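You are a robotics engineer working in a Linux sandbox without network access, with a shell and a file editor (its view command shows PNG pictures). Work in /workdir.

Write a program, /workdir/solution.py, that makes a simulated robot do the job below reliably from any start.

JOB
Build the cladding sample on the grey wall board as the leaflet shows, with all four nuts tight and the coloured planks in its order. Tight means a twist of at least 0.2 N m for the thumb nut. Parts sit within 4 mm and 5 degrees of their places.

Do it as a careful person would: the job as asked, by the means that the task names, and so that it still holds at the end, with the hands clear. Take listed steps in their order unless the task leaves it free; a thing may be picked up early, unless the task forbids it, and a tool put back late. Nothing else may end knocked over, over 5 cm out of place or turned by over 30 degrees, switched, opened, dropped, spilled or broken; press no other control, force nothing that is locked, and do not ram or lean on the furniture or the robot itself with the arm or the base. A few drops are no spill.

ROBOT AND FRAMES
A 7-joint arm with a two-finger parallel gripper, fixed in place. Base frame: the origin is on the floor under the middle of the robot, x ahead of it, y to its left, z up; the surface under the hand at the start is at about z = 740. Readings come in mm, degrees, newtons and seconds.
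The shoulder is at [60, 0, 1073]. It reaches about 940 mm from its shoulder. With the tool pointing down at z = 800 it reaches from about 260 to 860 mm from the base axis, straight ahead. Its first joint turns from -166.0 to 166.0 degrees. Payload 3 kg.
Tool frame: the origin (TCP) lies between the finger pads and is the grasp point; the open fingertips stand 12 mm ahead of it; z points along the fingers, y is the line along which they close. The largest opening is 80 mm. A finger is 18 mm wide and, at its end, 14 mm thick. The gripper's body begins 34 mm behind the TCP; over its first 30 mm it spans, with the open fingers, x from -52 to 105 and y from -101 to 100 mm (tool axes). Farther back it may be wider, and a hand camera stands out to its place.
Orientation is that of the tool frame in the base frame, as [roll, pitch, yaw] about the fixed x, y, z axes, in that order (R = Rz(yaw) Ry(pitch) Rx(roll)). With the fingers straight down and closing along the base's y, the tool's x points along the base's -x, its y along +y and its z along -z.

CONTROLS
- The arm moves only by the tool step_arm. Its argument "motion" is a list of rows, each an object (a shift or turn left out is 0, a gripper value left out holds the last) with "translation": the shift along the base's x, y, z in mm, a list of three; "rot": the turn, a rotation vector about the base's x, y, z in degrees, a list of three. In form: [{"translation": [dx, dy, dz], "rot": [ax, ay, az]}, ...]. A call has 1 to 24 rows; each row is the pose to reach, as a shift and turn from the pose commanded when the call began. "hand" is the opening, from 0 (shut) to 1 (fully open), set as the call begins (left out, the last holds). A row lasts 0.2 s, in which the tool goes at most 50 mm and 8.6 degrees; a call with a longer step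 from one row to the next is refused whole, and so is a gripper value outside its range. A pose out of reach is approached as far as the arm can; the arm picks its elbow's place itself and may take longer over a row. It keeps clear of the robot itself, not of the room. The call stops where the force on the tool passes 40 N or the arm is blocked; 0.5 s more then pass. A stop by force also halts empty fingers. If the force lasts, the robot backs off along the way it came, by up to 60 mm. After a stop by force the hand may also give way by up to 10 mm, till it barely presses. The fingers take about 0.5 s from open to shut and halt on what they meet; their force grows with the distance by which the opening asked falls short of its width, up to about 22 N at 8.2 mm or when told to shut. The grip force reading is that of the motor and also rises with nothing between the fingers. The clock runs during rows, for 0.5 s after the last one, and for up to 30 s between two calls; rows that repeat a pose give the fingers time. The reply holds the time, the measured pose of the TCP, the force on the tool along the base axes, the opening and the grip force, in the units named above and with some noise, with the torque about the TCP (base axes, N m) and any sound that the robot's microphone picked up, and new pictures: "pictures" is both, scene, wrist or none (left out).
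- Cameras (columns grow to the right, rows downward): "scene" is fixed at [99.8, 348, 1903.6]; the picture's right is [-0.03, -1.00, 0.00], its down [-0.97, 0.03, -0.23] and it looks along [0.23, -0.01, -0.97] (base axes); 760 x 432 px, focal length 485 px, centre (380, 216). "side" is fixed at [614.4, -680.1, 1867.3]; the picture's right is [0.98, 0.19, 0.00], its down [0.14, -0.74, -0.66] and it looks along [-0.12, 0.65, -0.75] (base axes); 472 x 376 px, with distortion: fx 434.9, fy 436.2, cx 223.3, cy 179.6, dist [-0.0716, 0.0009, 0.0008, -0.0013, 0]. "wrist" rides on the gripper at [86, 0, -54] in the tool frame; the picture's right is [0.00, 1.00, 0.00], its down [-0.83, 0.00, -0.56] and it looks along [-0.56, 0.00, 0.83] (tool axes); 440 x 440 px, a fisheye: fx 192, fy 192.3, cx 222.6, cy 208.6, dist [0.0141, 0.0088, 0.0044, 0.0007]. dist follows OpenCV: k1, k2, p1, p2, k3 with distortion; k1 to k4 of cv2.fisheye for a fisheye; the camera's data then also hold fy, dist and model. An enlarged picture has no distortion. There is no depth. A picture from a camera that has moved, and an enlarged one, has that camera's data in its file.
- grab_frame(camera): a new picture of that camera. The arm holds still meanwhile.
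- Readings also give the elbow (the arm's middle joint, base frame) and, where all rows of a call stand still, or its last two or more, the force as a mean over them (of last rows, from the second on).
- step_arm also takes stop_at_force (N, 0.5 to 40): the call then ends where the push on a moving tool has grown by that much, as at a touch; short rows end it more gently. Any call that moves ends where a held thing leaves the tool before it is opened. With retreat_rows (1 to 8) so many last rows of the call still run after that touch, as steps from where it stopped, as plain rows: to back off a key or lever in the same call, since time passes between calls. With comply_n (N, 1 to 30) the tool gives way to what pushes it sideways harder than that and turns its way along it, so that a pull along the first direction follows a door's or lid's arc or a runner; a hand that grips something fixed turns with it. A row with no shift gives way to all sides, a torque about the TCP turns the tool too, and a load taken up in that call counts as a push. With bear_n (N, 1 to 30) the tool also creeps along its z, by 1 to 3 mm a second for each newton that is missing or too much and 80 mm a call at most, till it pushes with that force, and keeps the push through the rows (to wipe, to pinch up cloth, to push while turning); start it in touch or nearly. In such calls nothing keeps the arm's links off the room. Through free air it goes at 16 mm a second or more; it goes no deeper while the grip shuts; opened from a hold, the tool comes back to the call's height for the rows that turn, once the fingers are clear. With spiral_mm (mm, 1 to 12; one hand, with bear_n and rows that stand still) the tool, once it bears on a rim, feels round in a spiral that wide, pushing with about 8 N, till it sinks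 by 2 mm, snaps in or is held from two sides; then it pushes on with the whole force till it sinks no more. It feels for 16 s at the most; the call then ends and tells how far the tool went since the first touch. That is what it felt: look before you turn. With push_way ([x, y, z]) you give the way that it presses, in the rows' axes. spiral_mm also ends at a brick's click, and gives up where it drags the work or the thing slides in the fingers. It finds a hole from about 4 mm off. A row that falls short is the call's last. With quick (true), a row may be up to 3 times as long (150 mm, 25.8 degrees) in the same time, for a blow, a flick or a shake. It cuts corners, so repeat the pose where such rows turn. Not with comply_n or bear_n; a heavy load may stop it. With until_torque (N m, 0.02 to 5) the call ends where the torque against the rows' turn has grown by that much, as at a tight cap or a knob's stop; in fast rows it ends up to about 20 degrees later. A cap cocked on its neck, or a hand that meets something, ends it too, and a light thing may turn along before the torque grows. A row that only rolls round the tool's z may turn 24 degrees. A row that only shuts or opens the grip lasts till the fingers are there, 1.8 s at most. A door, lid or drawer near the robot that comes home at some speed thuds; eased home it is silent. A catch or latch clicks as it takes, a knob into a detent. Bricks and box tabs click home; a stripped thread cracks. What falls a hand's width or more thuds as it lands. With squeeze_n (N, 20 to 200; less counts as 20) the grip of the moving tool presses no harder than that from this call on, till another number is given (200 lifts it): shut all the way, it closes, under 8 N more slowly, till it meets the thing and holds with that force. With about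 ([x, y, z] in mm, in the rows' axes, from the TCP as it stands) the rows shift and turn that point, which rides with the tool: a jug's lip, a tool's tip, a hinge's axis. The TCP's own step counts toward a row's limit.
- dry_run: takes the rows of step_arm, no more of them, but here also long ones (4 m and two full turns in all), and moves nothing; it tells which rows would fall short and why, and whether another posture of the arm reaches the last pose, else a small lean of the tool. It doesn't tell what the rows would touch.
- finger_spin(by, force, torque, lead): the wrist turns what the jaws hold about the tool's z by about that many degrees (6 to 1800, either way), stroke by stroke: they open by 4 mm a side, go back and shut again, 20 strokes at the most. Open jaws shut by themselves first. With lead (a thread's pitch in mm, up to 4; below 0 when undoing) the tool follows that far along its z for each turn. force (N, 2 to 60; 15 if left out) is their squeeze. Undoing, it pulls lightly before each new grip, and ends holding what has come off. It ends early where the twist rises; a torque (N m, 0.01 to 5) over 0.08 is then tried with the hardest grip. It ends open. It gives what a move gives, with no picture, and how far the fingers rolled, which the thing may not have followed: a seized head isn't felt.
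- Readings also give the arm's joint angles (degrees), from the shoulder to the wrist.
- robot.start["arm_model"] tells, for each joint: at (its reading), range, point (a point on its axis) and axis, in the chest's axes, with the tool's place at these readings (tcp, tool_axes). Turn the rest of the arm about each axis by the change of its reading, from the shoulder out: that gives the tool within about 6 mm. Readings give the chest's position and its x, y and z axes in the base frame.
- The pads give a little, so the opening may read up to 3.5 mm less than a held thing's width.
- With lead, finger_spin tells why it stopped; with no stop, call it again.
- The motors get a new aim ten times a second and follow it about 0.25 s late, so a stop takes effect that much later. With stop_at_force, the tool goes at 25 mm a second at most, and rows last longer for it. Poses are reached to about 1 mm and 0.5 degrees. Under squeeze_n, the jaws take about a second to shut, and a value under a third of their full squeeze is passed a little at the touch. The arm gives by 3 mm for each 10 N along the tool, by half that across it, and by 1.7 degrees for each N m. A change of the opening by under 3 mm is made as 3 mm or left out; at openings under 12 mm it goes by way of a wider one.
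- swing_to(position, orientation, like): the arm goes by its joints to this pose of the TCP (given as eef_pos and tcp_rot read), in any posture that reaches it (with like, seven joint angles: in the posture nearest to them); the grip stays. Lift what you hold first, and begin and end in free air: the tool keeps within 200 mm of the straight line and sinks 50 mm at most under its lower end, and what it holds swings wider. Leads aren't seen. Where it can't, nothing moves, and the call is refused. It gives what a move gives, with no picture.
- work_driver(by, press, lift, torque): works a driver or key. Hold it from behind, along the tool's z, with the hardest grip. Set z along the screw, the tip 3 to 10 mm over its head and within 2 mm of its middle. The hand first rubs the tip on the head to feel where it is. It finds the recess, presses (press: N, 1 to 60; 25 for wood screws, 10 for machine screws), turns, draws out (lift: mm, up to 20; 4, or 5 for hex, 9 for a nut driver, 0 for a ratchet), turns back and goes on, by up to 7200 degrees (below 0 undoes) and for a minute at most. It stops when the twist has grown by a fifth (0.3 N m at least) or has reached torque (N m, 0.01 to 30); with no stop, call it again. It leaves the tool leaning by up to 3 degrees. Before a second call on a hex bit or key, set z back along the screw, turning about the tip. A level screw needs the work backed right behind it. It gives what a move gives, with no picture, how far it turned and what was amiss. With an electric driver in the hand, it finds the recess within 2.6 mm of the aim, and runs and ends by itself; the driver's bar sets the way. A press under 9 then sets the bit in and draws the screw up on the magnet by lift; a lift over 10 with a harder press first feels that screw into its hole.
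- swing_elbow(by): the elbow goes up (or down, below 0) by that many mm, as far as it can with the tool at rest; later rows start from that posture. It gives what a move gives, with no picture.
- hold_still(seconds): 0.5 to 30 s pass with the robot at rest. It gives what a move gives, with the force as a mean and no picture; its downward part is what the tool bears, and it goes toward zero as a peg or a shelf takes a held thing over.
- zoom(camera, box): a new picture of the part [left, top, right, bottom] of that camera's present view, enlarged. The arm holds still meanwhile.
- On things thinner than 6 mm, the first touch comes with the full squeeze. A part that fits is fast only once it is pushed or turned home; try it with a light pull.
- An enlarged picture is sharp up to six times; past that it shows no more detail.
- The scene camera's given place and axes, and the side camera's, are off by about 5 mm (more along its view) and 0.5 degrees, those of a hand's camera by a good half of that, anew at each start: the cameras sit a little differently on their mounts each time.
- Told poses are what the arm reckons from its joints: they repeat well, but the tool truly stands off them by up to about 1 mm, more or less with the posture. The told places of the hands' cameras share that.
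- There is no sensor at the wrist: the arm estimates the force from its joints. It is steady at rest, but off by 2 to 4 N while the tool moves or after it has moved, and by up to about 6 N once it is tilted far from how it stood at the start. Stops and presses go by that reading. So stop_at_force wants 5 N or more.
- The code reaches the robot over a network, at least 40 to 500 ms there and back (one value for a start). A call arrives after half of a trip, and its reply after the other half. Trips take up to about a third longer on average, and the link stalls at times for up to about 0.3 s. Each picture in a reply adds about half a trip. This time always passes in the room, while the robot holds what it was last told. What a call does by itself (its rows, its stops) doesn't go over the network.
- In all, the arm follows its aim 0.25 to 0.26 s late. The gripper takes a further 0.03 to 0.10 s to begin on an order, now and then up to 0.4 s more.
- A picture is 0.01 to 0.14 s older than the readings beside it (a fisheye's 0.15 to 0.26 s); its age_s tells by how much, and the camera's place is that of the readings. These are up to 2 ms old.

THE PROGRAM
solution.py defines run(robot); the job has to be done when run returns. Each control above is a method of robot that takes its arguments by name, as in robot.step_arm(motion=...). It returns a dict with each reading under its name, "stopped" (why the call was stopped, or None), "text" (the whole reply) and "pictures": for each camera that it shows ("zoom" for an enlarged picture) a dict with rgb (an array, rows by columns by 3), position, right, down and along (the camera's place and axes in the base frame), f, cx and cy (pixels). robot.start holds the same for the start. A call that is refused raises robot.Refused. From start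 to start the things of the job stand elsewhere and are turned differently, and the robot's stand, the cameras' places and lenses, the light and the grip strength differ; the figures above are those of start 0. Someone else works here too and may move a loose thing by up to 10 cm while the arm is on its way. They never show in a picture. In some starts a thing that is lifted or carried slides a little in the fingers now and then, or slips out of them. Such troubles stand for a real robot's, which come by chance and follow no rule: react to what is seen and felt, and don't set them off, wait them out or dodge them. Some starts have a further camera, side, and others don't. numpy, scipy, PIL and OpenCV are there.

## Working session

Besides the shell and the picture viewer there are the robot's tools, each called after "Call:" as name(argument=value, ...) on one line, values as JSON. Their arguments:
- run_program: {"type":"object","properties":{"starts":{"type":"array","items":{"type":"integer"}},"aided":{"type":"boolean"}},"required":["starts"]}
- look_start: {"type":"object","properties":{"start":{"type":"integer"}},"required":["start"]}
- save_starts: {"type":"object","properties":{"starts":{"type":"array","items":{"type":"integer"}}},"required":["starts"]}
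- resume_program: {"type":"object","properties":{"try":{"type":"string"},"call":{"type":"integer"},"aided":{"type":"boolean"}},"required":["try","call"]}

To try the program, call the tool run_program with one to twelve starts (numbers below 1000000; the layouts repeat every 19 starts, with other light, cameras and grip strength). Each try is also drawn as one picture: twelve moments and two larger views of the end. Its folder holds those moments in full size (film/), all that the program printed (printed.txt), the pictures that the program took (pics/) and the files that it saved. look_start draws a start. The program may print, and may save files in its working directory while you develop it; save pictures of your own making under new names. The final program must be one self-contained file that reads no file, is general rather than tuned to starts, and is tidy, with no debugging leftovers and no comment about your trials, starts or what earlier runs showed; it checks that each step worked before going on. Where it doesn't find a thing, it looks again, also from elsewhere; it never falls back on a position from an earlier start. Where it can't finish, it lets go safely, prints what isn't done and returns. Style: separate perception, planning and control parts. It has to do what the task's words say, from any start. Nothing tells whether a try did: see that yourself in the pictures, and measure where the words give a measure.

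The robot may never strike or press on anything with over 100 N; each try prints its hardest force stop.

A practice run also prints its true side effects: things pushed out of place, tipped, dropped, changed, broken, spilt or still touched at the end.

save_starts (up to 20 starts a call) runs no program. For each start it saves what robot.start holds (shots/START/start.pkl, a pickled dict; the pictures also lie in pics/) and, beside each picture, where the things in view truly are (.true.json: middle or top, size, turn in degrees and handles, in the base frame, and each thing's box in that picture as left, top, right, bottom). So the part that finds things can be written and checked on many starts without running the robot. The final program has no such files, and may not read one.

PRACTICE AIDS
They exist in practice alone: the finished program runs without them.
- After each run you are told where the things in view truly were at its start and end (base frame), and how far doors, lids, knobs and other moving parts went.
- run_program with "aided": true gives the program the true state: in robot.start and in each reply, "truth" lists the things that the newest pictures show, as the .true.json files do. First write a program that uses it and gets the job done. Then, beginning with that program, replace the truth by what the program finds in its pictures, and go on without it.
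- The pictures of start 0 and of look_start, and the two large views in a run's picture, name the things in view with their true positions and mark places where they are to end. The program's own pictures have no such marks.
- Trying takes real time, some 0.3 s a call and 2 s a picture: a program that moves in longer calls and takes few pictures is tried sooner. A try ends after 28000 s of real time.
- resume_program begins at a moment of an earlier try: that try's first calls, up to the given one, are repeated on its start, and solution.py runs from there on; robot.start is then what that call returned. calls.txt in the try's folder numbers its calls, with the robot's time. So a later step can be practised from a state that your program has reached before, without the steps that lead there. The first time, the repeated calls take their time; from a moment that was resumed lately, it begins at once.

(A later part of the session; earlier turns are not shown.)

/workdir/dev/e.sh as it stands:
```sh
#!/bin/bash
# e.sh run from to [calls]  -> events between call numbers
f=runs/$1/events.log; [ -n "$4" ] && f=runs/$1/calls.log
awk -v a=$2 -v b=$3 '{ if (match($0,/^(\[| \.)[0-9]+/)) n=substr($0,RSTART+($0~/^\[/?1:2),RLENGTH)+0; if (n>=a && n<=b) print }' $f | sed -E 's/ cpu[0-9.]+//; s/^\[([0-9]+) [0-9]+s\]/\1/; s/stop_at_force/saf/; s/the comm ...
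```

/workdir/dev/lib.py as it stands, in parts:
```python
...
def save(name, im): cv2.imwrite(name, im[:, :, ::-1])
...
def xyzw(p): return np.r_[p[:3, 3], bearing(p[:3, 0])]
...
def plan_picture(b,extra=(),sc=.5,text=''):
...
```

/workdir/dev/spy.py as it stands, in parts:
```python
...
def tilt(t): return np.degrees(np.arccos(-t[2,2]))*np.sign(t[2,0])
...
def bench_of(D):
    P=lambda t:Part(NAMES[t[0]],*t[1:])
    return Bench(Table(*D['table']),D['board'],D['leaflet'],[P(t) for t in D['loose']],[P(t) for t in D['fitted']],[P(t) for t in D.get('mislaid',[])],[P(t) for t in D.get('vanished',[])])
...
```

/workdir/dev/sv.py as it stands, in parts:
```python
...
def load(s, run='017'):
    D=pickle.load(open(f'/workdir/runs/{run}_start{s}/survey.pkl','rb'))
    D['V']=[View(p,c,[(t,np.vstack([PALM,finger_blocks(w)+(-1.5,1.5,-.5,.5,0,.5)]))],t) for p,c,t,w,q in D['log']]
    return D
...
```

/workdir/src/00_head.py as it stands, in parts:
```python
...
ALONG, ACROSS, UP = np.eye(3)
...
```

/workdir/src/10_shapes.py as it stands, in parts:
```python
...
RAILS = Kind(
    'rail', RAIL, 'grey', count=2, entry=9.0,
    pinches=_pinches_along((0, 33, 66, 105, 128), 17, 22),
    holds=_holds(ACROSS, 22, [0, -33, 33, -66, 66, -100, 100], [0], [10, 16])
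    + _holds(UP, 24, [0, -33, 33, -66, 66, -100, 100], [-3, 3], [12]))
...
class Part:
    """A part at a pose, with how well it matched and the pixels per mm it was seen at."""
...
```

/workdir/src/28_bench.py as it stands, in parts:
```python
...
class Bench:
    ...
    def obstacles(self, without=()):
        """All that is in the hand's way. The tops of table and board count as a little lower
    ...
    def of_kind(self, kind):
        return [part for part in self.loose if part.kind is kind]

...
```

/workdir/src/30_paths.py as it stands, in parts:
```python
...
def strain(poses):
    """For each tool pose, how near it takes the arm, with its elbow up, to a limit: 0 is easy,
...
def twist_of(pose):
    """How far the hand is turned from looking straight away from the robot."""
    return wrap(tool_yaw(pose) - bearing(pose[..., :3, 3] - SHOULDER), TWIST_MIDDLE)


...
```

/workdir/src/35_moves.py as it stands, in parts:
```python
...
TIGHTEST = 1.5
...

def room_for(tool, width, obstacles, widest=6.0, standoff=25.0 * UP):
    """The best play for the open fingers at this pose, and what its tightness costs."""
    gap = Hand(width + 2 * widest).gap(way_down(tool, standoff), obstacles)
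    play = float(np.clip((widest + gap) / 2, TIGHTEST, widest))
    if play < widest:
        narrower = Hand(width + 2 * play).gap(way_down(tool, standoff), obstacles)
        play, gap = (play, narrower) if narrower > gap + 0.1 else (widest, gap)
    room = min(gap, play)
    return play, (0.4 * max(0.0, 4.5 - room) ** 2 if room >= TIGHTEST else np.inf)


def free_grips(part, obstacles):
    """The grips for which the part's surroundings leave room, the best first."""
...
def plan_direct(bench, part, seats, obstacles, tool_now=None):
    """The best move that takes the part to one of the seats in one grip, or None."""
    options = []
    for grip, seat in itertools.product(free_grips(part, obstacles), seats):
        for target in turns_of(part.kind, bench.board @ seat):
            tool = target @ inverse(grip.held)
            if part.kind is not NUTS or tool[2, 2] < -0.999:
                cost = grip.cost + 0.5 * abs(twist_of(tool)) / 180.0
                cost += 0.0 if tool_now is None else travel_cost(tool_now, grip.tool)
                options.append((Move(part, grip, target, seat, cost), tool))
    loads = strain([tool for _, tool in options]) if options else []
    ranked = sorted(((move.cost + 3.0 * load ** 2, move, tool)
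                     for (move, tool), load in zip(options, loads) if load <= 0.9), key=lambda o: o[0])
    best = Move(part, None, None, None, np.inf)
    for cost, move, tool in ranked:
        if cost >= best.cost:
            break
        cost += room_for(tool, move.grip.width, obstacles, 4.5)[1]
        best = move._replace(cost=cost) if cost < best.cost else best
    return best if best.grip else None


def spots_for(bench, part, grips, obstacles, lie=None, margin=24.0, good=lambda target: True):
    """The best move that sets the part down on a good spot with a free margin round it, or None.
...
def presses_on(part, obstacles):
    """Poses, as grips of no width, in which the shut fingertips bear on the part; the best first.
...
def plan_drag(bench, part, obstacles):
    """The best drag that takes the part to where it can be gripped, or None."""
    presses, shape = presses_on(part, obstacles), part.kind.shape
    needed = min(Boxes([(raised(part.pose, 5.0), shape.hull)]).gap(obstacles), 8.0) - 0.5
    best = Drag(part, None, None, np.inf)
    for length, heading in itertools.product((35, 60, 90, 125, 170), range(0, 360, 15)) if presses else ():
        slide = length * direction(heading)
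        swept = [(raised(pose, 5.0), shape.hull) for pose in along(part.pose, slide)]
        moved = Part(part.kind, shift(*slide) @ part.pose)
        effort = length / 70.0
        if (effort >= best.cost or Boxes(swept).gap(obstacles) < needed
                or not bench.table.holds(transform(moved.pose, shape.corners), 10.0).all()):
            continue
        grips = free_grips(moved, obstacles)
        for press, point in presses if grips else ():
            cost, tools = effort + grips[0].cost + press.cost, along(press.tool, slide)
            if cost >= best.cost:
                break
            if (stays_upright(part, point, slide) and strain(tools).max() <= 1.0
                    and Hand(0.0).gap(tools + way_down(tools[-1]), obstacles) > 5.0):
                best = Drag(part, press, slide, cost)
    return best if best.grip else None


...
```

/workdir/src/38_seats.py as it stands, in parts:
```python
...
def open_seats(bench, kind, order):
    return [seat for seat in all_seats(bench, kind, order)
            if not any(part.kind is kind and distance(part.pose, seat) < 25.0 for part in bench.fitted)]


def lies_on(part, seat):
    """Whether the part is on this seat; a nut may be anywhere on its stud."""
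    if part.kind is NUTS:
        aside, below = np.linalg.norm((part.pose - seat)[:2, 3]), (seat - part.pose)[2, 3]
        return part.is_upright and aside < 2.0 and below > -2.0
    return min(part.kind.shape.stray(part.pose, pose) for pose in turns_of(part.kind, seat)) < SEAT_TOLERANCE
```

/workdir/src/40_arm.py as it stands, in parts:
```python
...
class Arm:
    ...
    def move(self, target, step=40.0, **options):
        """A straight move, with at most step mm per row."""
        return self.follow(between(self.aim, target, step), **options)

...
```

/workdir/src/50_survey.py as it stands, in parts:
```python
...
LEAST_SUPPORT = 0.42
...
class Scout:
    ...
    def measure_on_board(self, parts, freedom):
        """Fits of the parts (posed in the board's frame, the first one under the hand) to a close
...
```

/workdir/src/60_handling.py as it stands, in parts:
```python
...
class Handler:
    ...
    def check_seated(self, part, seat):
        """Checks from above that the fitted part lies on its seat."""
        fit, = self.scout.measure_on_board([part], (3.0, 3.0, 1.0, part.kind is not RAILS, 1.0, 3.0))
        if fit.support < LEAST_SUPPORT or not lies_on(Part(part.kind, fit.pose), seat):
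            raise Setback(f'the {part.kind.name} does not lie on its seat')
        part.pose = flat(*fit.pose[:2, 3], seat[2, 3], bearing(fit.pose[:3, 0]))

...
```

```bash
cd /workdir && python3 - <<'E'
p='src/60_handling.py'; s=open(p).read()
old="""        fit, = self.scout.measure_on_board([part], (3.0, 3.0, 1.0, part.kind is not RAILS, 1.0, 3.0))
        if fit.support < LEAST_SUPPORT or not lies_on(Part(part.kind, fit.pose), seat):
"""
new="""        fit, = self.scout.measure_on_board([part], (3.0, 3.0, 0.0, 0.0, 0.0, 3.0))
        if fit.support < 0.58 or not lies_on(Part(part.kind, fit.pose), seat):
"""
assert old in s
open(p,'w').write(s.replace(old,new))
E
dev/e.sh 033_start53 975 1060 | grep -v "take_in\|feel"; cat > /tmp/t.py <<'E'
import sys; sys.path.insert(0,'/workdir/dev')
import lib,spy
from lib import *
D=pickle.load(open('runs/033_start53/s0994.pkl','rb')); b=spy.bench_of(D); order=[spy.NAMES[n] for n in D['order']]
k=spy.NAMES['red plank']; p=b.of_kind(k)[0]; seats=open_seats(b,k,order); ob=b.obstacles(without=[p])
print(D['order'],xyzw(p.pose),xyzw(b.board@seats[0]))
gs=free_grips(p,ob)
for g in gs: print('grip c%.1f tilt%.0f tw%.0f s%.2f'%(g.cost,spy.tilt(g.tool),twist_of(g.tool),strain([g.tool])[0]),g.held[:3,3])
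print(plan_direct(b,p,seats,ob)); m=spots_for(b,p,gs,ob); print(m and (xyzw(m.target),m.cost))
def good(t):
    m=plan_direct(b,Part(k,t),seats,ob); print('  ',xyzw(t),m and m.cost); return m is not None and m.cost<5
spots_for(b,p,gs,ob,good=good)
save('pics/a.png',plan_picture(b))
E
python3 /tmp/t.py | head -40
```

```text
976 inhand green plank d[0.6 0.0 0.3 -0.0 0.1 0.1] sup0.90 n232
976 board d[0.8 -0.9 0.3 0.1] sup0.91 n900
982 board d[-1.1 0.1 -0.4 -0.0] sup0.79 n900
982 onboard green plank d[-0.5 1.1 -0.5 -0.0 0.1 0.2] z59.5 sup0.97 n258
982 ADVANCE red plank
982 plan red plank DRAG c2.6 tilt-30 tw0 s0.11 w0 p0.0 at 842.2 319.9 740.0 126.8 -90.0 0.0 0.0
985 close red plank d[-0.2 0.0 0.0 -0.2] sup0.99 n302
985 plan red plank DRAG c2.6 tilt-30 tw0 s0.14 w0 p0.0 at 843.6 319.7 740.0 127.0 -86.9 -23.3 0.0
994 close red plank d[0.1 -0.0 0.0 -0.1] sup1.00 n302
994 ADVANCE red plank
994 plan red plank DRAG c0.7 tilt-0 tw20 s0.06 w0 p0.0 at 758.3 296.8 740.0 127.1 -30.3 17.5 0.0
997 close red plank d[0.5 -0.1 0.0 -0.2] sup0.99 n302
997 plan red plank DRAG c0.7 tilt-0 tw0 s0.06 w0 p0.0 at 758.1 297.2 740.0 126.9 -35.0 0.0 0.0
1000 close red plank d[0.2 -0.2 0.0 0.0] sup0.99 n302
1000 plan red plank DRAG c0.7 tilt-0 tw20 s0.06 w0 p0.0 at 758.1 297.5 740.0 126.9 -30.3 17.5 0.0
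1009 close red plank d[0.0 0.3 0.0 0.1] sup0.99 n302
1009 ADVANCE red plank
1009 plan red plank DRAG c0.7 tilt-0 tw20 s0.00 w0 p0.0 at 729.9 313.9 740.0 127.0 -30.3 -17.5 0.0
1012 close red plank d[0.1 -0.1 0.0 0.0] sup0.99 n302
1012 plan red plank DRAG c0.7 tilt-0 tw20 s0.00 w0 p0.0 at 729.9 314.1 740.0 127.1 -30.3 -17.5 0.0
1021 close red plank d[0.1 -0.1 0.0 0.2] sup0.99 n302
1021 ADVANCE red plank
1021 plan red plank DRAG c0.7 tilt0 tw160 s0.00 w0 p0.0 at 701.2 297.4 740.0 127.2 35.0 0.0 0.0
1027 close red plank d[-0.0 0.2 0.0 0.1] sup0.98 n300
1027 plan red plank DRAG c0.7 tilt0 tw160 s0.00 w0 p0.0 at 701.1 297.3 740.0 127.3 35.0 0.0 0.0
1036 close red plank d[0.1 -1.1 0.0 0.6] sup0.97 n300
1036 ADVANCE red plank
1036 plan red plank DRAG c0.7 tilt-0 tw0 s0.00 w0 p0.0 at 736.5 299.3 740.0 127.9 -33.8 -9.1 0.0
1042 close red plank d[-0.2 -0.4 0.0 -0.1] sup1.00 n302
1042 plan red plank DRAG c0.7 tilt-0 tw0 s0.00 w0 p0.0 at 737.0 299.4 740.0 127.8 -33.8 -9.1 0.0
1051 close red plank d[-0.2 0.1 0.0 -0.2] sup0.99 n302
1051 ADVANCE red plank
1051 plan red plank DRAG c0.7 tilt-0 tw0 s0.00 w0 p0.0 at 704.8 290.3 740.0 127.7 35.0 0.0 0.0
1054 close red plank d[0.2 -0.2 0.0 -0.1] sup0.99 n302
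1054 plan red plank DRAG c0.7 tilt-0 tw0 s0.00 w0 p0.0 at 704.8 290.6 740.0 127.6 35.0 0.0 0.0
['white plank', 'green plank', 'red plank', 'black plank'] [758.28 296.77 740.   127.11] [464.84 342.22 820.    47.53]
grip c0.0 tilt-0 tw104 s0.10 [ 0.  0. 22.]
grip c0.0 tilt-0 tw-76 s0.16 [ 0.  0. 22.]
grip c0.6 tilt12 tw104 s0.13 [-3.53  0.   21.63]
grip c0.6 tilt-0 tw103 s0.00 [20.  0. 22.]
grip c0.7 tilt-0 tw106 s0.23 [-20.   0.  22.]
grip c0.7 tilt-0 tw-74 s0.23 [20.  0. 22.]
grip c0.9 tilt12 tw-76 s0.41 [-3.53  0.   21.63]
grip c1.2 tilt-12 tw104 s0.41 [ 3.53 -0.   21.63]
grip c1.3 tilt12 tw105 s0.13 [-23.1    0.    17.47]
grip c1.3 tilt12 tw103 s0.13 [16.03  0.   25.79]
grip c1.4 tilt12 tw-77 s0.27 [-23.1    0.    17.47]
grip c1.5 tilt-0 tw101 s0.00 [45.  0. 22.]
grip c1.7 tilt-12 tw103 s0.27 [23.1  -0.   17.47]
grip c1.8 tilt-0 tw107 s0.41 [-45.   0.  22.]
grip c1.8 tilt-0 tw-73 s0.41 [45.  0. 22.]
grip c1.9 tilt12 tw-74 s0.56 [16.03  0.   25.79]
grip c1.9 tilt-12 tw-75 s0.44 [23.1   0.   17.47]
grip c2.1 tilt12 tw107 s0.16 [-47.55  -0.    12.27]
grip c2.2 tilt-12 tw106 s0.56 [-16.03   0.    25.79]
grip c2.2 tilt24 tw104 s0.33 [-6.91  0.   20.53]
grip c2.4 tilt-12 tw101 s0.11 [47.55  0.   12.27]
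grip c2.5 tilt-0 tw99 s0.00 [62.  0. 22.]
grip c2.6 tilt-0 tw109 s0.54 [-62.   0.  22.]
grip c2.6 tilt-0 tw-71 s0.54 [62.  0. 22.]
grip c2.6 tilt-12 tw-73 s0.38 [47.55  0.   12.27]
grip c2.7 tilt12 tw108 s0.27 [-64.18   0.     8.74]
grip c2.9 tilt24 tw105 s0.33 [-25.19  -0.    12.4 ]
grip c2.9 tilt-12 tw100 s0.12 [64.18  0.    8.74]
grip c3.1 tilt-12 tw-72 s0.34 [64.18  0.    8.74]
grip c3.2 tilt12 tw-73 s0.77 [40.48  0.   30.98]
grip c3.3 tilt24 tw-76 s0.81 [-6.91  0.   20.53]
grip c3.5 tilt24 tw-77 s0.65 [-25.19   0.    12.4 ]
grip c3.5 tilt-12 tw107 s0.77 [-40.48  -0.    30.98]
grip c3.6 tilt-23 tw104 s0.77 [ 6.64  0.   20.65]
grip c3.7 tilt24 tw107 s0.33 [-48.02   0.     2.23]
grip c3.8 tilt-23 tw103 s0.61 [25.05  0.   12.83]
grip c4.1 tilt33 tw105 s0.49 [-26.03   0.     8.36]
grip c4.2 tilt24 tw108 s0.32 [-63.55   0.    -4.69]
grip c4.3 tilt12 tw-71 s0.92 [57.11  0.   34.52]
```

View /workdir/pics/a.png

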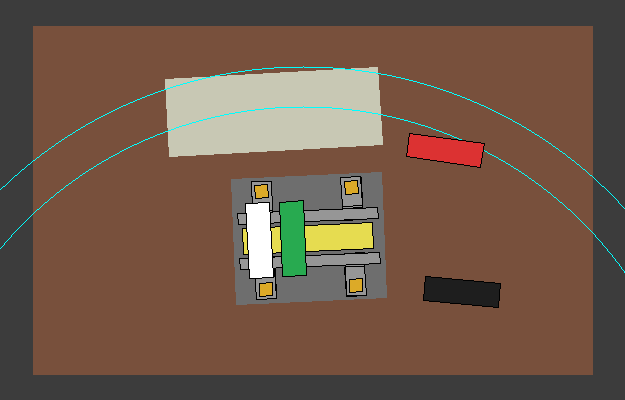

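```bash
cd /workdir && python3 - <<'E'
p='src/35_moves.py'; s=open(p).read()
def rep(a,b):
    global s
    assert a in s,a
    s=s.replace(a,b)
rep('''def room_for(tool, width, obstacles, widest=6.0, standoff=25.0 * UP):
''','''def room_for(tool, width, obstacles, widest=6.0, standoff=25.0 * UP, least=TIGHTEST):
''')
rep("if room >= TIGHTEST else np.inf","if room >= least else np.inf")
rep("cost += room_for(tool, move.grip.width, obstacles, 4.5)[1]","cost += room_for(tool, move.grip.width, obstacles, 4.5, least=-0.5)[1]")
rep('''    """The best drag that takes the part to where it can be gripped, or None."""
    presses, shape = presses_on(part, obstacles), part.kind.shape
''','''    """The best drag that takes the part to where it can be gripped better, or None."""
    presses, shape = presses_on(part, obstacles), part.kind.shape
    present = min((grip.cost for grip in free_grips(part, obstacles)), default=np.inf)
''')
rep("        for press, point in presses if grips else ():\n","        for press, point in presses if grips and grips[0].cost < present - 1.0 else ():\n")
open(p,'w').write(s)
E
python3 /tmp/t.py | grep -v ^grip | head -3 | cut -c1-100; for r in runs/03[123]_*; do awk -v r=$r '/ADVANCE slab/{a=1} /ADVANCE rail/{a=0} a&&/SETBACK the fingers did not get hold of the slab/{print r,$0}' $r/events.log; done | cut -c1-100; for r in runs/03[23]_*; do echo -n "${r:5} "; grep -A12 "ADVANCE slab" $r/calls.log >/dev/null; awk '/ADVANCE slab/{a=1} /ADVANCE rail/{a=0} a&&/hand.: 0.5[5-7]/{print $0}' $r/calls.log | sed -E 's/.* (w[0-9.]+ g[0-9]+).*/\1/' | tr '\n' ';'; echo; done
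```

```text
['white plank', 'green plank', 'red plank', 'black plank'] [758.28 296.77 740.   127.11] [464.84 342
Move(part=Part(kind=Kind(name='red plank', shape=<lib.Shape object at 0x7f6b011d5ae0>, paint='red', 
       [  0.8 ,  -0.6 ,   0.  , 296.77],
runs/032_start38 [692 1391s] SETBACK the fingers did not get hold of the slab
runs/033_start53 [766 1298s] SETBACK the fingers did not get hold of the slab
runs/033_start56 [930 1701s] SETBACK the fingers did not get hold of the slab
runs/033_start58 [819 1615s] SETBACK the fingers did not get hold of the slab
runs/033_start58 [881 1730s] SETBACK the fingers did not get hold of the slab
runs/033_start58 [895 1754s] SETBACK the fingers did not get hold of the slab
runs/033_start58 [909 1778s] SETBACK the fingers did not get hold of the slab
runs/033_start58 [923 1802s] SETBACK the fingers did not get hold of the slab
runs/033_start58 [938 1828s] SETBACK the fingers did not get hold of the slab
032_start38 w45.6 g1;w45.9 g4;
033_start50 
033_start51 w44.3 g5;w45.6 g4;w42.8 g6;
033_start52 w46.2 g3;
033_start53 w45.4 g1;w46.1 g4;
033_start54 w46.2 g3;w46.5 g4;w45.2 g4;
033_start55 w45.6 g4;w45.9 g4;
033_start56 w45.0 g2;w45.8 g4;w43.9 g6;
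033_start57 
033_start58 w45.1 g0;w46.2 g4;w47.0 g7;w45.0 g0;w41.8 g1;w40.3 g11;w45.8 g2;w41.4 g1;w46.2 g3;
033_start59 w44.0 g6;w46.2 g4;w45.6 g4;
033_start60 w44.6 g5;
033_start61 
```

```bash
cd /workdir && W=250 dev/e.sh 033_start53 760 780 calls | grep -v "^swing" | cut -c1-210; for r in runs/0[23]*; do [ -f $r/calls.log ] && awk '/ADVANCE slab/{a=1} /ADVANCE rail/{a=0} a&&/hand.: 0.5[0-9]/{print $0}' $r/calls.log | sed -E "s/.*hand.: ([0-9.]+).* (w[0-9.]+ g[0-9]+).*/\1 \2/" | tr '\n' ';'; done; echo; grep -h -i slab runs/031_start48/printed.txt | head -5
```

```text
760 close slab d[0.1 0.1 0.0 0.0] sup1.00 n362
760 plan slab seat c2.1 tilt-0 tw34 s0.78 w52 p6.0 at 866.4 51.0 740.0 36.9 440.2 364.6 760.0 137.2
 .761  2 {'hand': 0.8} p[846.9, 36.2, 843.1] w64.4 g0 F[0.1, 1.0, 0.5] T-0.03 q[5, 63, -4, 54, 4, 64, -36]  
 .762  11 {'saf': 10.0} p[847.1, 36.3, 797.7] w64.4 g0 F[-0.2, 1.8, 0.8] T-0.05 q[5, 68, -4, 51, 4, 61, -36]  
 .763  6 {'saf': 10.0} p[846.5, 36.3, 772.5] w64.4 g0 F[-0.9, -0.6, 1.5] T-0.11 q[5, 71, -4, 49, 4, 60, -35]  
763 feel False off[-0.3 0.1 -0.0] w64.4
 .764  3 {'hand': 0.56} p[846.6, 36.4, 772.7] w45.4 g1 F[-0.7, -0.2, 2.0] T-0.10 q[5, 71, -4, 49, 4, 60, -35] stopped in row 3: the held thing left the tool; 
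 .765  3 {'hand': 0.8} p[846.3, 36.3, 772.4] w63.8 g0 F[0.1, 0.1, 1.0] T-0.16 q[5, 71, -4, 49, 4, 60, -35]  
 .766  5 {'saf': 20.0} p[846.4, 36.3, 797.3] w63.8 g0 F[1.2, -0.1, 0.5] T-0.10 q[5, 68, -4, 52, 4, 61, -35]  
766 feel False off[-0.4 0.1 -0.2] w63.8
766 SETBACK the fingers did not get hold of the slab
 .767  3 {'saf': 20.0} p[846.5, 36.1, 809.6] w63.8 g0 F[-0.8, 0.9, 0.1] T-0.15 q[5, 66, -4, 52, 4, 62, -35]  
767 feel False off[-0.3 -0.1 0.1] w63.8
 .768  4  p[846.7, 36.1, 867.8] w63.8 g0 F[-0.4, 1.9, 0.4] T-0.05 q[5, 60, -4, 54, 4, 66, -35]  
769 take_in missing []
 .770  15 {'hand': 1.0} p[389.6, 302.2, 1039.4] w79.8 g0 F[0.7, -0.1, 0.2] T0.01 q[30, -16, 12, 140, 4, 55, -6]  
771 ADVANCE slab
771 plan slab seat c3.1 tilt-0 tw34 s0.79 w52 p6.0 at 866.7 51.2 740.0 36.6 440.2 364.6 760.0 137.2
 .772  15 {'hand': 0.8} p[847.2, 36.7, 842.4] w63.8 g0 F[-0.6, 0.7, 0.2] T0.04 q[5, 63, -4, 54, 4, 64, -35]  
773 take_in missing []
774 close slab d[-0.8 -0.2 0.0 -0.0] sup1.00 n362
774 plan slab seat c2.1 tilt-0 tw34 s0.78 w52 p6.0 at 866.5 51.0 740.0 36.5 440.2 364.6 760.0 137.2
 .775  2 {'hand': 0.8} p[847.1, 36.9, 842.1] w63.8 g0 F[-1.0, 0.2, -0.4] T0.05 q[5, 63, -4, 54, 4, 64, -35]  
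 .776  10 {'saf': 10.0} p[846.8, 36.2, 797.4] w63.8 g0 F[0.3, 0.2, 1.5] T0.01 q[4, 67, -4, 52, 4, 61, -35]  
 .777  5 {'saf': 10.0} p[846.2, 36.3, 772.0] w63.8 g0 F[-0.2, 1.5, 1.5] T0.20 q[4, 70, -3, 50, 4, 60, -35]  
777 feel False off[-0.6 -0.1 -0.5] w63.8
 .778  3 {'hand': 0.56} p[846.8, 36.2, 773.1] w46.1 g4 F[0.4, 0.7, 3.0] T0.14 q[4, 71, -4, 49, 4, 61, -35]  
 .779  3 {'saf': 20.0} p[846.0, 36.7, 784.4] w46.1 g4 F[-0.9, 0.7, -0.7] T0.03 q[4, 69, -4, 50, 3, 61, -35]  
779 feel False off[-0.8 0.3 -0.1] w46.1
 .780  2  p[846.6, 36.7, 797.1] w46.1 g3 F[-0.5, -1.2, -0.8] T-0.08 q[4, 68, -4, 51, 3, 62, -35]  
0.56 w43.8 g6;0.56 w43.8 g5;0.56 w44.7 g4;0.56 w45.8 g3;0.56 w46.2 g3;0.56 w46.2 g3;0.56 w45.6 g3;0.56 w45.8 g4;0.56 w44.4 g5;0.56 w45.8 g3;0.56 w45.6 g1;0.56 w45.9 g4;0.56 w44.3 g5;0.56 w45.6 g4;0.56 w42.8 g6;0.56 w46.2 g3;0.56 w45.4 g1;0.56 w46.1 g4;0.56 w46.2 g3;0.56 w46.5 g4;0.56 w45.2 g4;0.56 w45.6 g4;0.56 w45.9 g4;0.56 w45.0 g2;0.56 w45.8 g4;0.56 w43.9 g6;0.56 w45.1 g0;0.56 w46.2 g4;0.56 w47.0 g7;0.56 w45.0 g0;0.56 w41.8 g1;0.56 w40.3 g11;0.56 w45.8 g2;0.56 w41.4 g1;0.56 w46.2 g3;0.56 w44.0 g6;0.56 w46.2 g4;0.56 w45.6 g4;0.56 w44.6 g5;
```

```bash
cd /workdir && for r in runs/03[23]*; do [ -f $r/calls.log ] && { echo -n "${r:5}: "; awk '/ADVANCE slab/{a=1} /ADVANCE rail/{a=0} a&&/^ \./{print $0}' $r/calls.log | grep -E " w(4[0-7]|3[0-9])\.[0-9] g" | sed -E "s/.* w([0-9.]+) g([0-9]+).*/\2/" | tr '\n' ' ' | cut -c1-110; echo; }; done | grep -v '^$'; ls runs | head -40 | tr '\n' ' '; grep -il "slab" runs/0[01]*/printed.txt | head; python3 - <<'E'
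import json,glob
f=sorted(glob.glob('/workdir/shots/0/pics/*.true.json')+glob.glob('/workdir/shots/0/*.true.json'))[0]
d=json.load(open(f))
for t in (d if isinstance(d,list) else d.get('things',d)):
    if 'slab' in str(t): print(t)
E
```

```text
032_start38: 1 4 3 4 3 
033_start50: 
033_start51: 5 5 5 5 4 4 3 4 4 4 6 5 5 5 5 6 
033_start52: 3 3 3 3 5 4 4 4 4 4 5 4 4 4 5 4 5 4 5 4 4 5 4 4 4 4 5 5 4 6 5 4 4 4 4 4 5 4 5 5 4 5 5 4 4 4 4 4 4 5 
033_start53: 1 4 4 3 4 
033_start54: 3 4 4 4 4 3 4 4 3 3 4 4 3 4 4 4 4 4 4 4 5 
033_start55: 4 4 4 4 4 4 4 4 4 5 
033_start56: 2 4 4 3 3 3 6 5 6 6 5 5 
033_start57: 
033_start58: 0 4 3 3 3 7 19 4 4 3 3 4 0 1 11 2 1 3 4 4 3 3 4 
033_start59: 6 5 5 5 5 4 3 3 3 4 4 4 4 4 4 4 4 
033_start60: 5 5 5 5 4 
033_start61: 
002_start1 003_start16 004_start16 005_start14 006_start16 007_start16 008_start16 009_start5 010_start18 011_start18 012_start16 013_start16 014_start16 015_start19 015_start20 015_start21 015_start22 015_start23 015_start24 016_start19 016_start20 016_start23 016_start24 017_start25 017_start26 017_start27 017_start28 017_start29 017_start30 017_start31 017_start32 017_start33 017_start34 017_start35 017_start36 018_start19 018_start20 018_start21 018_start22 018_start23 runs/019_start20/printed.txt
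{'name': 'insulation slab', 'centre': [714.0, -63.0, 760.0], 'size': [260.0, 52.0, 40.0], 'yaw': -116.0, 'tilt': 0, 'foot_top_z': [740.0, 780.0], 'box': [479, 54, 584, 114]}
```

```bash
cd /workdir && grep -i slab runs/019_start20/printed.txt | head -3 | cut -c1-300; for r in runs/00[2-9]* runs/01* runs/02*; do [ -f $r/calls.log ] && { x=$(awk '/ADVANCE slab/{a=1} /ADVANCE rail/{a=0} a&&/^ \./{print $0}' $r/calls.log | grep -E "hand.: 0.[0-6]" | sed -E "s/.*hand.: ([0-9.]+).* (w[0-9.]+ g[0-9]+).*/\1 \2/" | tr '\n' ';' | cut -c1-100); [ -n "$x" ] && echo "${r:5} $x"; }; done | head -30
```

```text
[554] the fingers did not close on the slab
EXC Unfinished('the fingers did not close on the slab')
019_start20  .553  3 {'hand': 0.0} p[753.9, 64.5, 775.3] w35.0 F[-1.4, -0.1, 4.6] T0.02 stopped in row 1: the fo
020_start20 0.56 w43.8 g6;
021_start20 0.56 w43.8 g5;
028_start39 0.56 w44.7 g4;
028_start40 0.56 w45.8 g3;
028_start41 0.56 w46.2 g3;
028_start44 0.56 w46.2 g3;
028_start45 0.56 w45.6 g3;
028_start46 0.56 w45.8 g4;
028_start47 0.56 w44.4 g5;
```

```bash
cd /workdir && W=330 dev/e.sh 019_start20 551 556 calls; W=200 dev/e.sh 033_start58 815 945 | grep -v "take_in\|round at" | head -50; grep -n "^ \.\(76[45]\)" runs/033_start53/calls.log; sed -n '764,766p' runs/033_start53/calls.txt | cut -c1-300
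```

```text
 .551  10 {'saf': 10.0} p[753.4, 64.9, 798.6] w64.0 F[-1.2, -0.7, 2.3] T0.11  
 .552  6 {'saf': 10.0} p[753.5, 64.6, 773.4] w64.0 F[-0.2, -0.5, 2.7] T0.22  
552 feel False off[0.1 -0.1 -0.1] w64.0
 .553  3 {'hand': 0.0} p[753.9, 64.5, 775.3] w35.0 F[-1.4, -0.1, 4.6] T0.02 stopped in row 1: the force on the tool passed its limit at 40 N (the readings are from after the stop); the c 
 .554  3 {'hand': 0.8} p[753.8, 64.6, 775.3] w64.0 F[-1.7, -0.3, 0.8] T0.09  
554 SETBACK the fingers did not close on the slab
554 Traceback (most recent call last):
  File "/workdir/src/70_job.py", line 33, in _fit_one
    self._advance(kind)
    ~~~~~~~~~~~~~^^^^^^
  File "/workdir/dev/spy.py", line 66, in adv
    pickle.dump(state(job),open('s%04d.pkl'%R[0].n,'wb')); log('ADVANCE '+kind.name); return old(job,kind)
                                                                                             ~~~^^^^^^^^^^
  File "/workdir/src/70_job.py", line 69, in _advance
    handler.take(move)
    ~~~~~~~~~~~~^^^^^^
  File "/workdir/src/60_handling.py", line 39, in take
    raise Setback(f'the fingers did not close on the {part.kind.name}')
lib.Setback: the fingers did not close on the slab

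During handling of the above exception, another exception occurred:

Traceback (most recent call last):
  File "/workdir/dev/spy.py", line 78, in main
    else: lib.run(r)
          ~~~~~~~^^^
  File "/workdir/src/70_job.py", line 99, in run
    Job(robot).do()
    ~~~~~~~~~~~~~^^
  File "/workdir/src/70_job.py", line 21, in do
    self.build()
    ~~~~~~~~~~^^
  File "/workdir/src/70_job.py", line 26, in build
    self._fit_one(kind)
    ~~~~~~~~~~~~~^^^^^^
  File "/workdir/src/70_job.py", line 35, in _fit_one
    self._recover(setback)
    ~~~~~~~~~~~~~^^^^^^^^^
  File "/workdir/dev/spy.py", line 70, in rec
    pickle.dump(state(job),open('s%04d.pkl'%R[0].n,'wb')); log('SETBACK '+str(s)); print('[%d]'%R[0].n,str(s)[:90]); return old2(job,s)
                                                                                                                            ~~~~^^^^^^^
  File "/workdir/src/70_job.py", line 95, in _recover
    raise Unfinished(str(setback))
lib.Unfinished: the fingers did not close on the slab

816 feel False off[0.6 -0.1 0.4] w64.0
819 feel False off[-0.5 -0.1 -0.2] w63.7
819 SETBACK the fingers did not get hold of the slab
820 feel False off[-0.6 -0.5 -0.3] w63.7
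825 ADVANCE slab
825 plan slab seat c1.2 tilt-0 tw30 s0.00 w52 p6.0 at 753.7 64.0 740.0 35.0 458.6 443.1 760.0 127.6
828 close slab d[0.0 0.0 0.0 -0.0] sup1.00 n362
828 plan slab seat c0.3 tilt-0 tw30 s0.00 w52 p6.0 at 754.0 64.4 740.0 35.0 458.6 443.1 760.0 127.6
831 feel False off[-0.7 1.0 0.2] w63.7
833 feel False off[-0.4 0.6 -0.0] w46.1
835 INJECT drop slab
837 SETBACK the slab slipped (injected) at 532.4 348.5 839.0 -0.0 0.0 104.4
838 feel False off[0.1 0.8 -0.2] w0.0
854 FOUND slab m0.94 mid[529.7 345.6 810.4] up[-1.5 5.5 8.2] stands False
854 ADVANCE slab
854 rescue roll-11 lay incl10 roll0 up[-0.0 -0.0 10.0]
854 plan slab table c6.2 tilt-11 tw72 s0.02 w52 p9.5 at 539.2 351.9 793.9 -69.0 331.0 310.3 740.0 -53.7
856 rescue roll-11 lay incl10 roll0 up[-0.0 -0.0 10.0]
856 plan slab table c6.2 tilt-11 tw72 s0.02 w52 p9.5 at 539.7 352.3 793.9 -69.2 331.0 310.3 740.0 -53.9
859 feel False off[-0.4 -0.5 -0.6] w70.7
862 feel False off[-0.6 -0.4 0.0] w46.6
865 inhand slab d[2.2 -0.1 15.5 -0.0 4.3 0.1] sup1.00 n196
867 feel False off[0.2 -0.2 1.6] w46.2
869 feel False off[-0.0 -0.3 -0.5] w63.2
872 close slab d[-0.0 0.0 0.0 -0.0] sup0.99 n362
872 ADVANCE slab
872 plan slab seat c0.4 tilt-0 tw77 s0.00 w52 p6.0 at 331.3 309.7 740.0 126.0 458.6 443.1 760.0 127.6
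875 close slab d[0.1 0.0 0.0 -0.0] sup0.99 n362
875 plan slab seat c0.3 tilt-0 tw77 s0.00 w52 p6.0 at 331.2 310.3 740.0 126.0 458.6 443.1 760.0 127.6
878 feel False off[0.5 0.0 -0.4] w63.2
881 feel False off[-0.3 0.0 -0.1] w64.2
881 SETBACK the fingers did not get hold of the slab
882 feel False off[-0.0 0.1 0.7] w64.2
886 ADVANCE slab
886 plan slab seat c1.0 tilt-0 tw77 s0.00 w52 p6.0 at 330.5 309.8 740.0 126.0 458.6 443.1 760.0 127.6
889 close slab d[0.1 0.2 0.0 0.1] sup0.99 n362
889 plan slab seat c0.3 tilt-0 tw77 s0.00 w52 p6.0 at 330.4 309.5 740.0 126.1 458.6 443.1 760.0 127.6
892 feel False off[0.2 -0.3 0.1] w64.0
895 feel False off[-0.4 -0.6 0.2] w64.2
895 SETBACK the fingers did not get hold of the slab
896 feel False off[-0.3 -0.6 0.4] w64.2
900 ADVANCE slab
900 plan slab seat c1.0 tilt-0 tw78 s0.00 w52 p6.0 at 329.9 308.8 740.0 126.4 458.6 443.1 760.0 127.6
903 close slab d[0.0 0.0 0.0 0.1] sup0.99 n362
903 plan slab seat c0.3 tilt-0 tw78 s0.00 w52 p6.0 at 329.8 309.5 740.0 126.5 458.6 443.1 760.0 127.6
906 feel False off[0.1 -0.0 0.4] w64.0
909 feel False off[-0.0 -0.4 0.2] w63.8
909 SETBACK the fingers did not get hold of the slab
910 feel False off[-0.0 -0.4 -0.1] w63.8
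914 ADVANCE slab
968: .764  3 {'hand': 0.56} p[846.6, 36.4, 772.7] w45.4 g1 F[-0.7, -0.2, 2.0] T-0.10 q[5, 71, -4, 49, 4, 60, -35] stopped in row 3: the held thing left the tool; the commanded pose is  
969: .765  3 {'hand': 0.8} p[846.3, 36.3, 772.4] w63.8 g0 F[0.1, 0.1, 1.0] T-0.16 q[5, 71, -4, 49, 4, 60, -35]  
764 1295.3 s step_arm
765 1296.7 s step_arm
766 1298.3 s step_arm
```

```bash
cd /workdir && grep -E "^ \.(817|818|879|880|893|894|907|908|921|922|936|937|95[0-2]) " runs/033_start58/calls.log | cut -c1-230; grep -E "^ \.(928|929) " runs/033_start56/calls.log | cut -c1-230;  grep -E "^ \.(690|691) " runs/032_start38/calls.log | cut -c1-230; grep -h "held thing left" runs/03*/calls.log | sed -E 's/ p\[[^]]*\]//; s/ F\[.*q\[[^]]*\]//' | cut -c1-100 | head -40
```

```text
 .817  3 {'hand': 0.56} p[753.8, 64.6, 773.2] w45.1 g0 F[0.8, 0.5, 1.9] T-0.15 q[5, 50, 1, 90, 0, 41, -30] stopped in row 3: the held thing left the tool; the commanded pose is  
 .818  3 {'hand': 0.8} p[753.7, 64.5, 773.2] w63.7 g0 F[0.4, 0.7, 1.1] T-0.12 q[5, 50, 1, 90, 0, 41, -30]  
 .879  3 {'hand': 0.56} p[329.8, 309.9, 773.2] w45.0 g0 F[0.3, 0.1, 1.8] T-0.10 q[47, 19, 2, 152, -2, 9, -76] stopped in row 2: the held thing left the tool; the commanded pose is  
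 .880  3 {'hand': 0.8} p[329.8, 310.0, 773.3] w64.2 g0 F[0.4, -0.1, 1.5] T-0.10 q[47, 19, 2, 152, -2, 9, -76]  
 .893  3 {'hand': 0.56} p[329.8, 309.1, 773.8] w41.8 g1 F[0.1, -0.4, 2.6] T-0.32 q[45, 19, 2, 152, -4, 10, -74] stopped in row 3: the held thing left the tool; the commanded pose is  
 .894  3 {'hand': 0.8} p[329.7, 309.0, 773.5] w64.2 g0 F[0.3, -0.4, 1.4] T-0.27 q[45, 19, 2, 152, -4, 10, -74]  
 .907  3 {'hand': 0.56} p[329.4, 309.3, 773.8] w40.3 g11 F[0.8, -0.4, 4.8] T-0.27 q[44, 19, 4, 152, -6, 9, -74] stopped in row 3: the held thing left the tool; the commanded pose is  
 .908  3 {'hand': 0.8} p[329.2, 309.2, 773.5] w63.8 g0 F[0.3, 0.1, 1.4] T-0.23 q[44, 19, 4, 152, -6, 9, -74]  
 .921  3 {'hand': 0.56} p[329.1, 309.2, 772.8] w45.8 g2 F[-1.1, 0.5, 1.9] T-0.10 q[41, 19, 6, 152, -10, 9, -70] stopped in row 3: the held thing left the tool; the commanded pose is  
 .922  3 {'hand': 0.8} p[329.0, 309.2, 772.9] w63.8 g0 F[-1.0, 0.5, 1.7] T-0.10 q[41, 19, 6, 152, -10, 9, -70]  
 .936  3 {'hand': 0.56} p[328.6, 308.8, 773.8] w41.4 g1 F[-0.4, 0.4, 2.0] T-0.23 q[48, 18, 1, 152, -1, 9, -77] stopped in row 3: the held thing left the tool; the commanded pose is  
 .937  3 {'hand': 0.8} p[328.5, 308.6, 773.4] w64.2 g0 F[-0.4, 0.0, 0.9] T-0.20 q[48, 18, 1, 152, -1, 9, -77]  
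 .950  3 {'hand': 0.56} p[328.5, 307.5, 772.5] w46.2 g3 F[0.1, 0.0, 0.6] T-0.20 q[46, 19, 2, 152, -3, 9, -77] stopped in row 3: the held thing left the tool; the commanded pose is  
 .951  3 {'stop_at_force': 20.0} p[328.3, 307.4, 785.4] w46.1 g4 F[-0.1, 0.5, -1.4] T-0.25 q[45, 16, 3, 153, -2, 11, -77]  
 .952  2  p[328.5, 307.6, 797.7] w46.1 g4 F[-0.1, 0.8, -1.1] T-0.18 q[45, 14, 3, 154, -2, 13, -77]  
 .928  3 {'hand': 0.56} p[581.7, -494.3, 772.4] w45.0 g2 F[-0.7, -0.3, -1.2] T0.13 q[-38, 54, -7, 82, 8, 45, -26] stopped in row 2: the held thing left the tool; the commanded pose is  
 .929  3 {'hand': 0.8} p[581.8, -494.3, 772.3] w63.6 g0 F[-0.6, -0.2, -0.7] T0.13 q[-38, 54, -7, 82, 8, 45, -26]  
 .690  3 {'hand': 0.56} p[714.6, -62.2, 772.0] w45.6 g1 F[3.5, -1.4, -0.2] T-0.23 q[-140, -64, 127, 96, 62, 55, -103] stopped in row 3: the held thing left the tool; the commanded pose is  
 .691  3 {'hand': 0.8} p[714.6, -62.2, 772.0] w64.0 g0 F[3.4, -1.5, -0.1] T-0.23 q[-140, -64, 127, 96, 62, 55, -103]  
 .139  12  w0.0 g27 stopped in row 4: the held thing left the tool; the commanded pose is  
 .268  20  w0.0 g28 stopped in row 14: the held thing left the tool; the commanded pose is 
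 .423  17  w0.0 g28 stopped in row 5: the held thing left the tool; the commanded pose is  
 .690  3 {'hand': 0.56} w45.6 g1 stopped in row 3: the held thing left the tool; the commanded pose 
 .578  3 {'stop_at_force': 20.0} w0.0 g25 stopped in row 1: the held thing left the tool; the comman
 .803  3 {'hand': 0.56} w44.3 g5 stopped in row 2: the held thing left the tool; the commanded pose 
 .850  3 {'hand': 0.56} w42.8 g6 stopped in row 3: the held thing left the tool; the commanded pose 
 .764  3 {'hand': 0.56} w45.4 g1 stopped in row 3: the held thing left the tool; the commanded pose 
 .928  3 {'hand': 0.56} w45.0 g2 stopped in row 2: the held thing left the tool; the commanded pose 
 .975  3 {'hand': 0.56} w43.9 g6 stopped in row 2: the held thing left the tool; the commanded pose 
 .817  3 {'hand': 0.56} w45.1 g0 stopped in row 3: the held thing left the tool; the commanded pose 
 .861  3 {'stop_at_force': 20.0} w43.8 g19 stopped in row 3: the held thing left the tool; the comma
 .879  3 {'hand': 0.56} w45.0 g0 stopped in row 2: the held thing left the tool; the commanded pose 
 .893  3 {'hand': 0.56} w41.8 g1 stopped in row 3: the held thing left the tool; the commanded pose 
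 .907  3 {'hand': 0.56} w40.3 g11 stopped in row 3: the held thing left the tool; the commanded pose
 .921  3 {'hand': 0.56} w45.8 g2 stopped in row 3: the held thing left the tool; the commanded pose 
 .936  3 {'hand': 0.56} w41.4 g1 stopped in row 3: the held thing left the tool; the commanded pose 
 .950  3 {'hand': 0.56} w46.2 g3 stopped in row 3: the held thing left the tool; the commanded pose 
 .715  3 {'hand': 0.56} w44.0 g6 stopped in row 2: the held thing left the tool; the commanded pose 
 .747  3 {'hand': 0.56} w44.6 g5 stopped in row 3: the held thing left the tool; the commanded pose 
```

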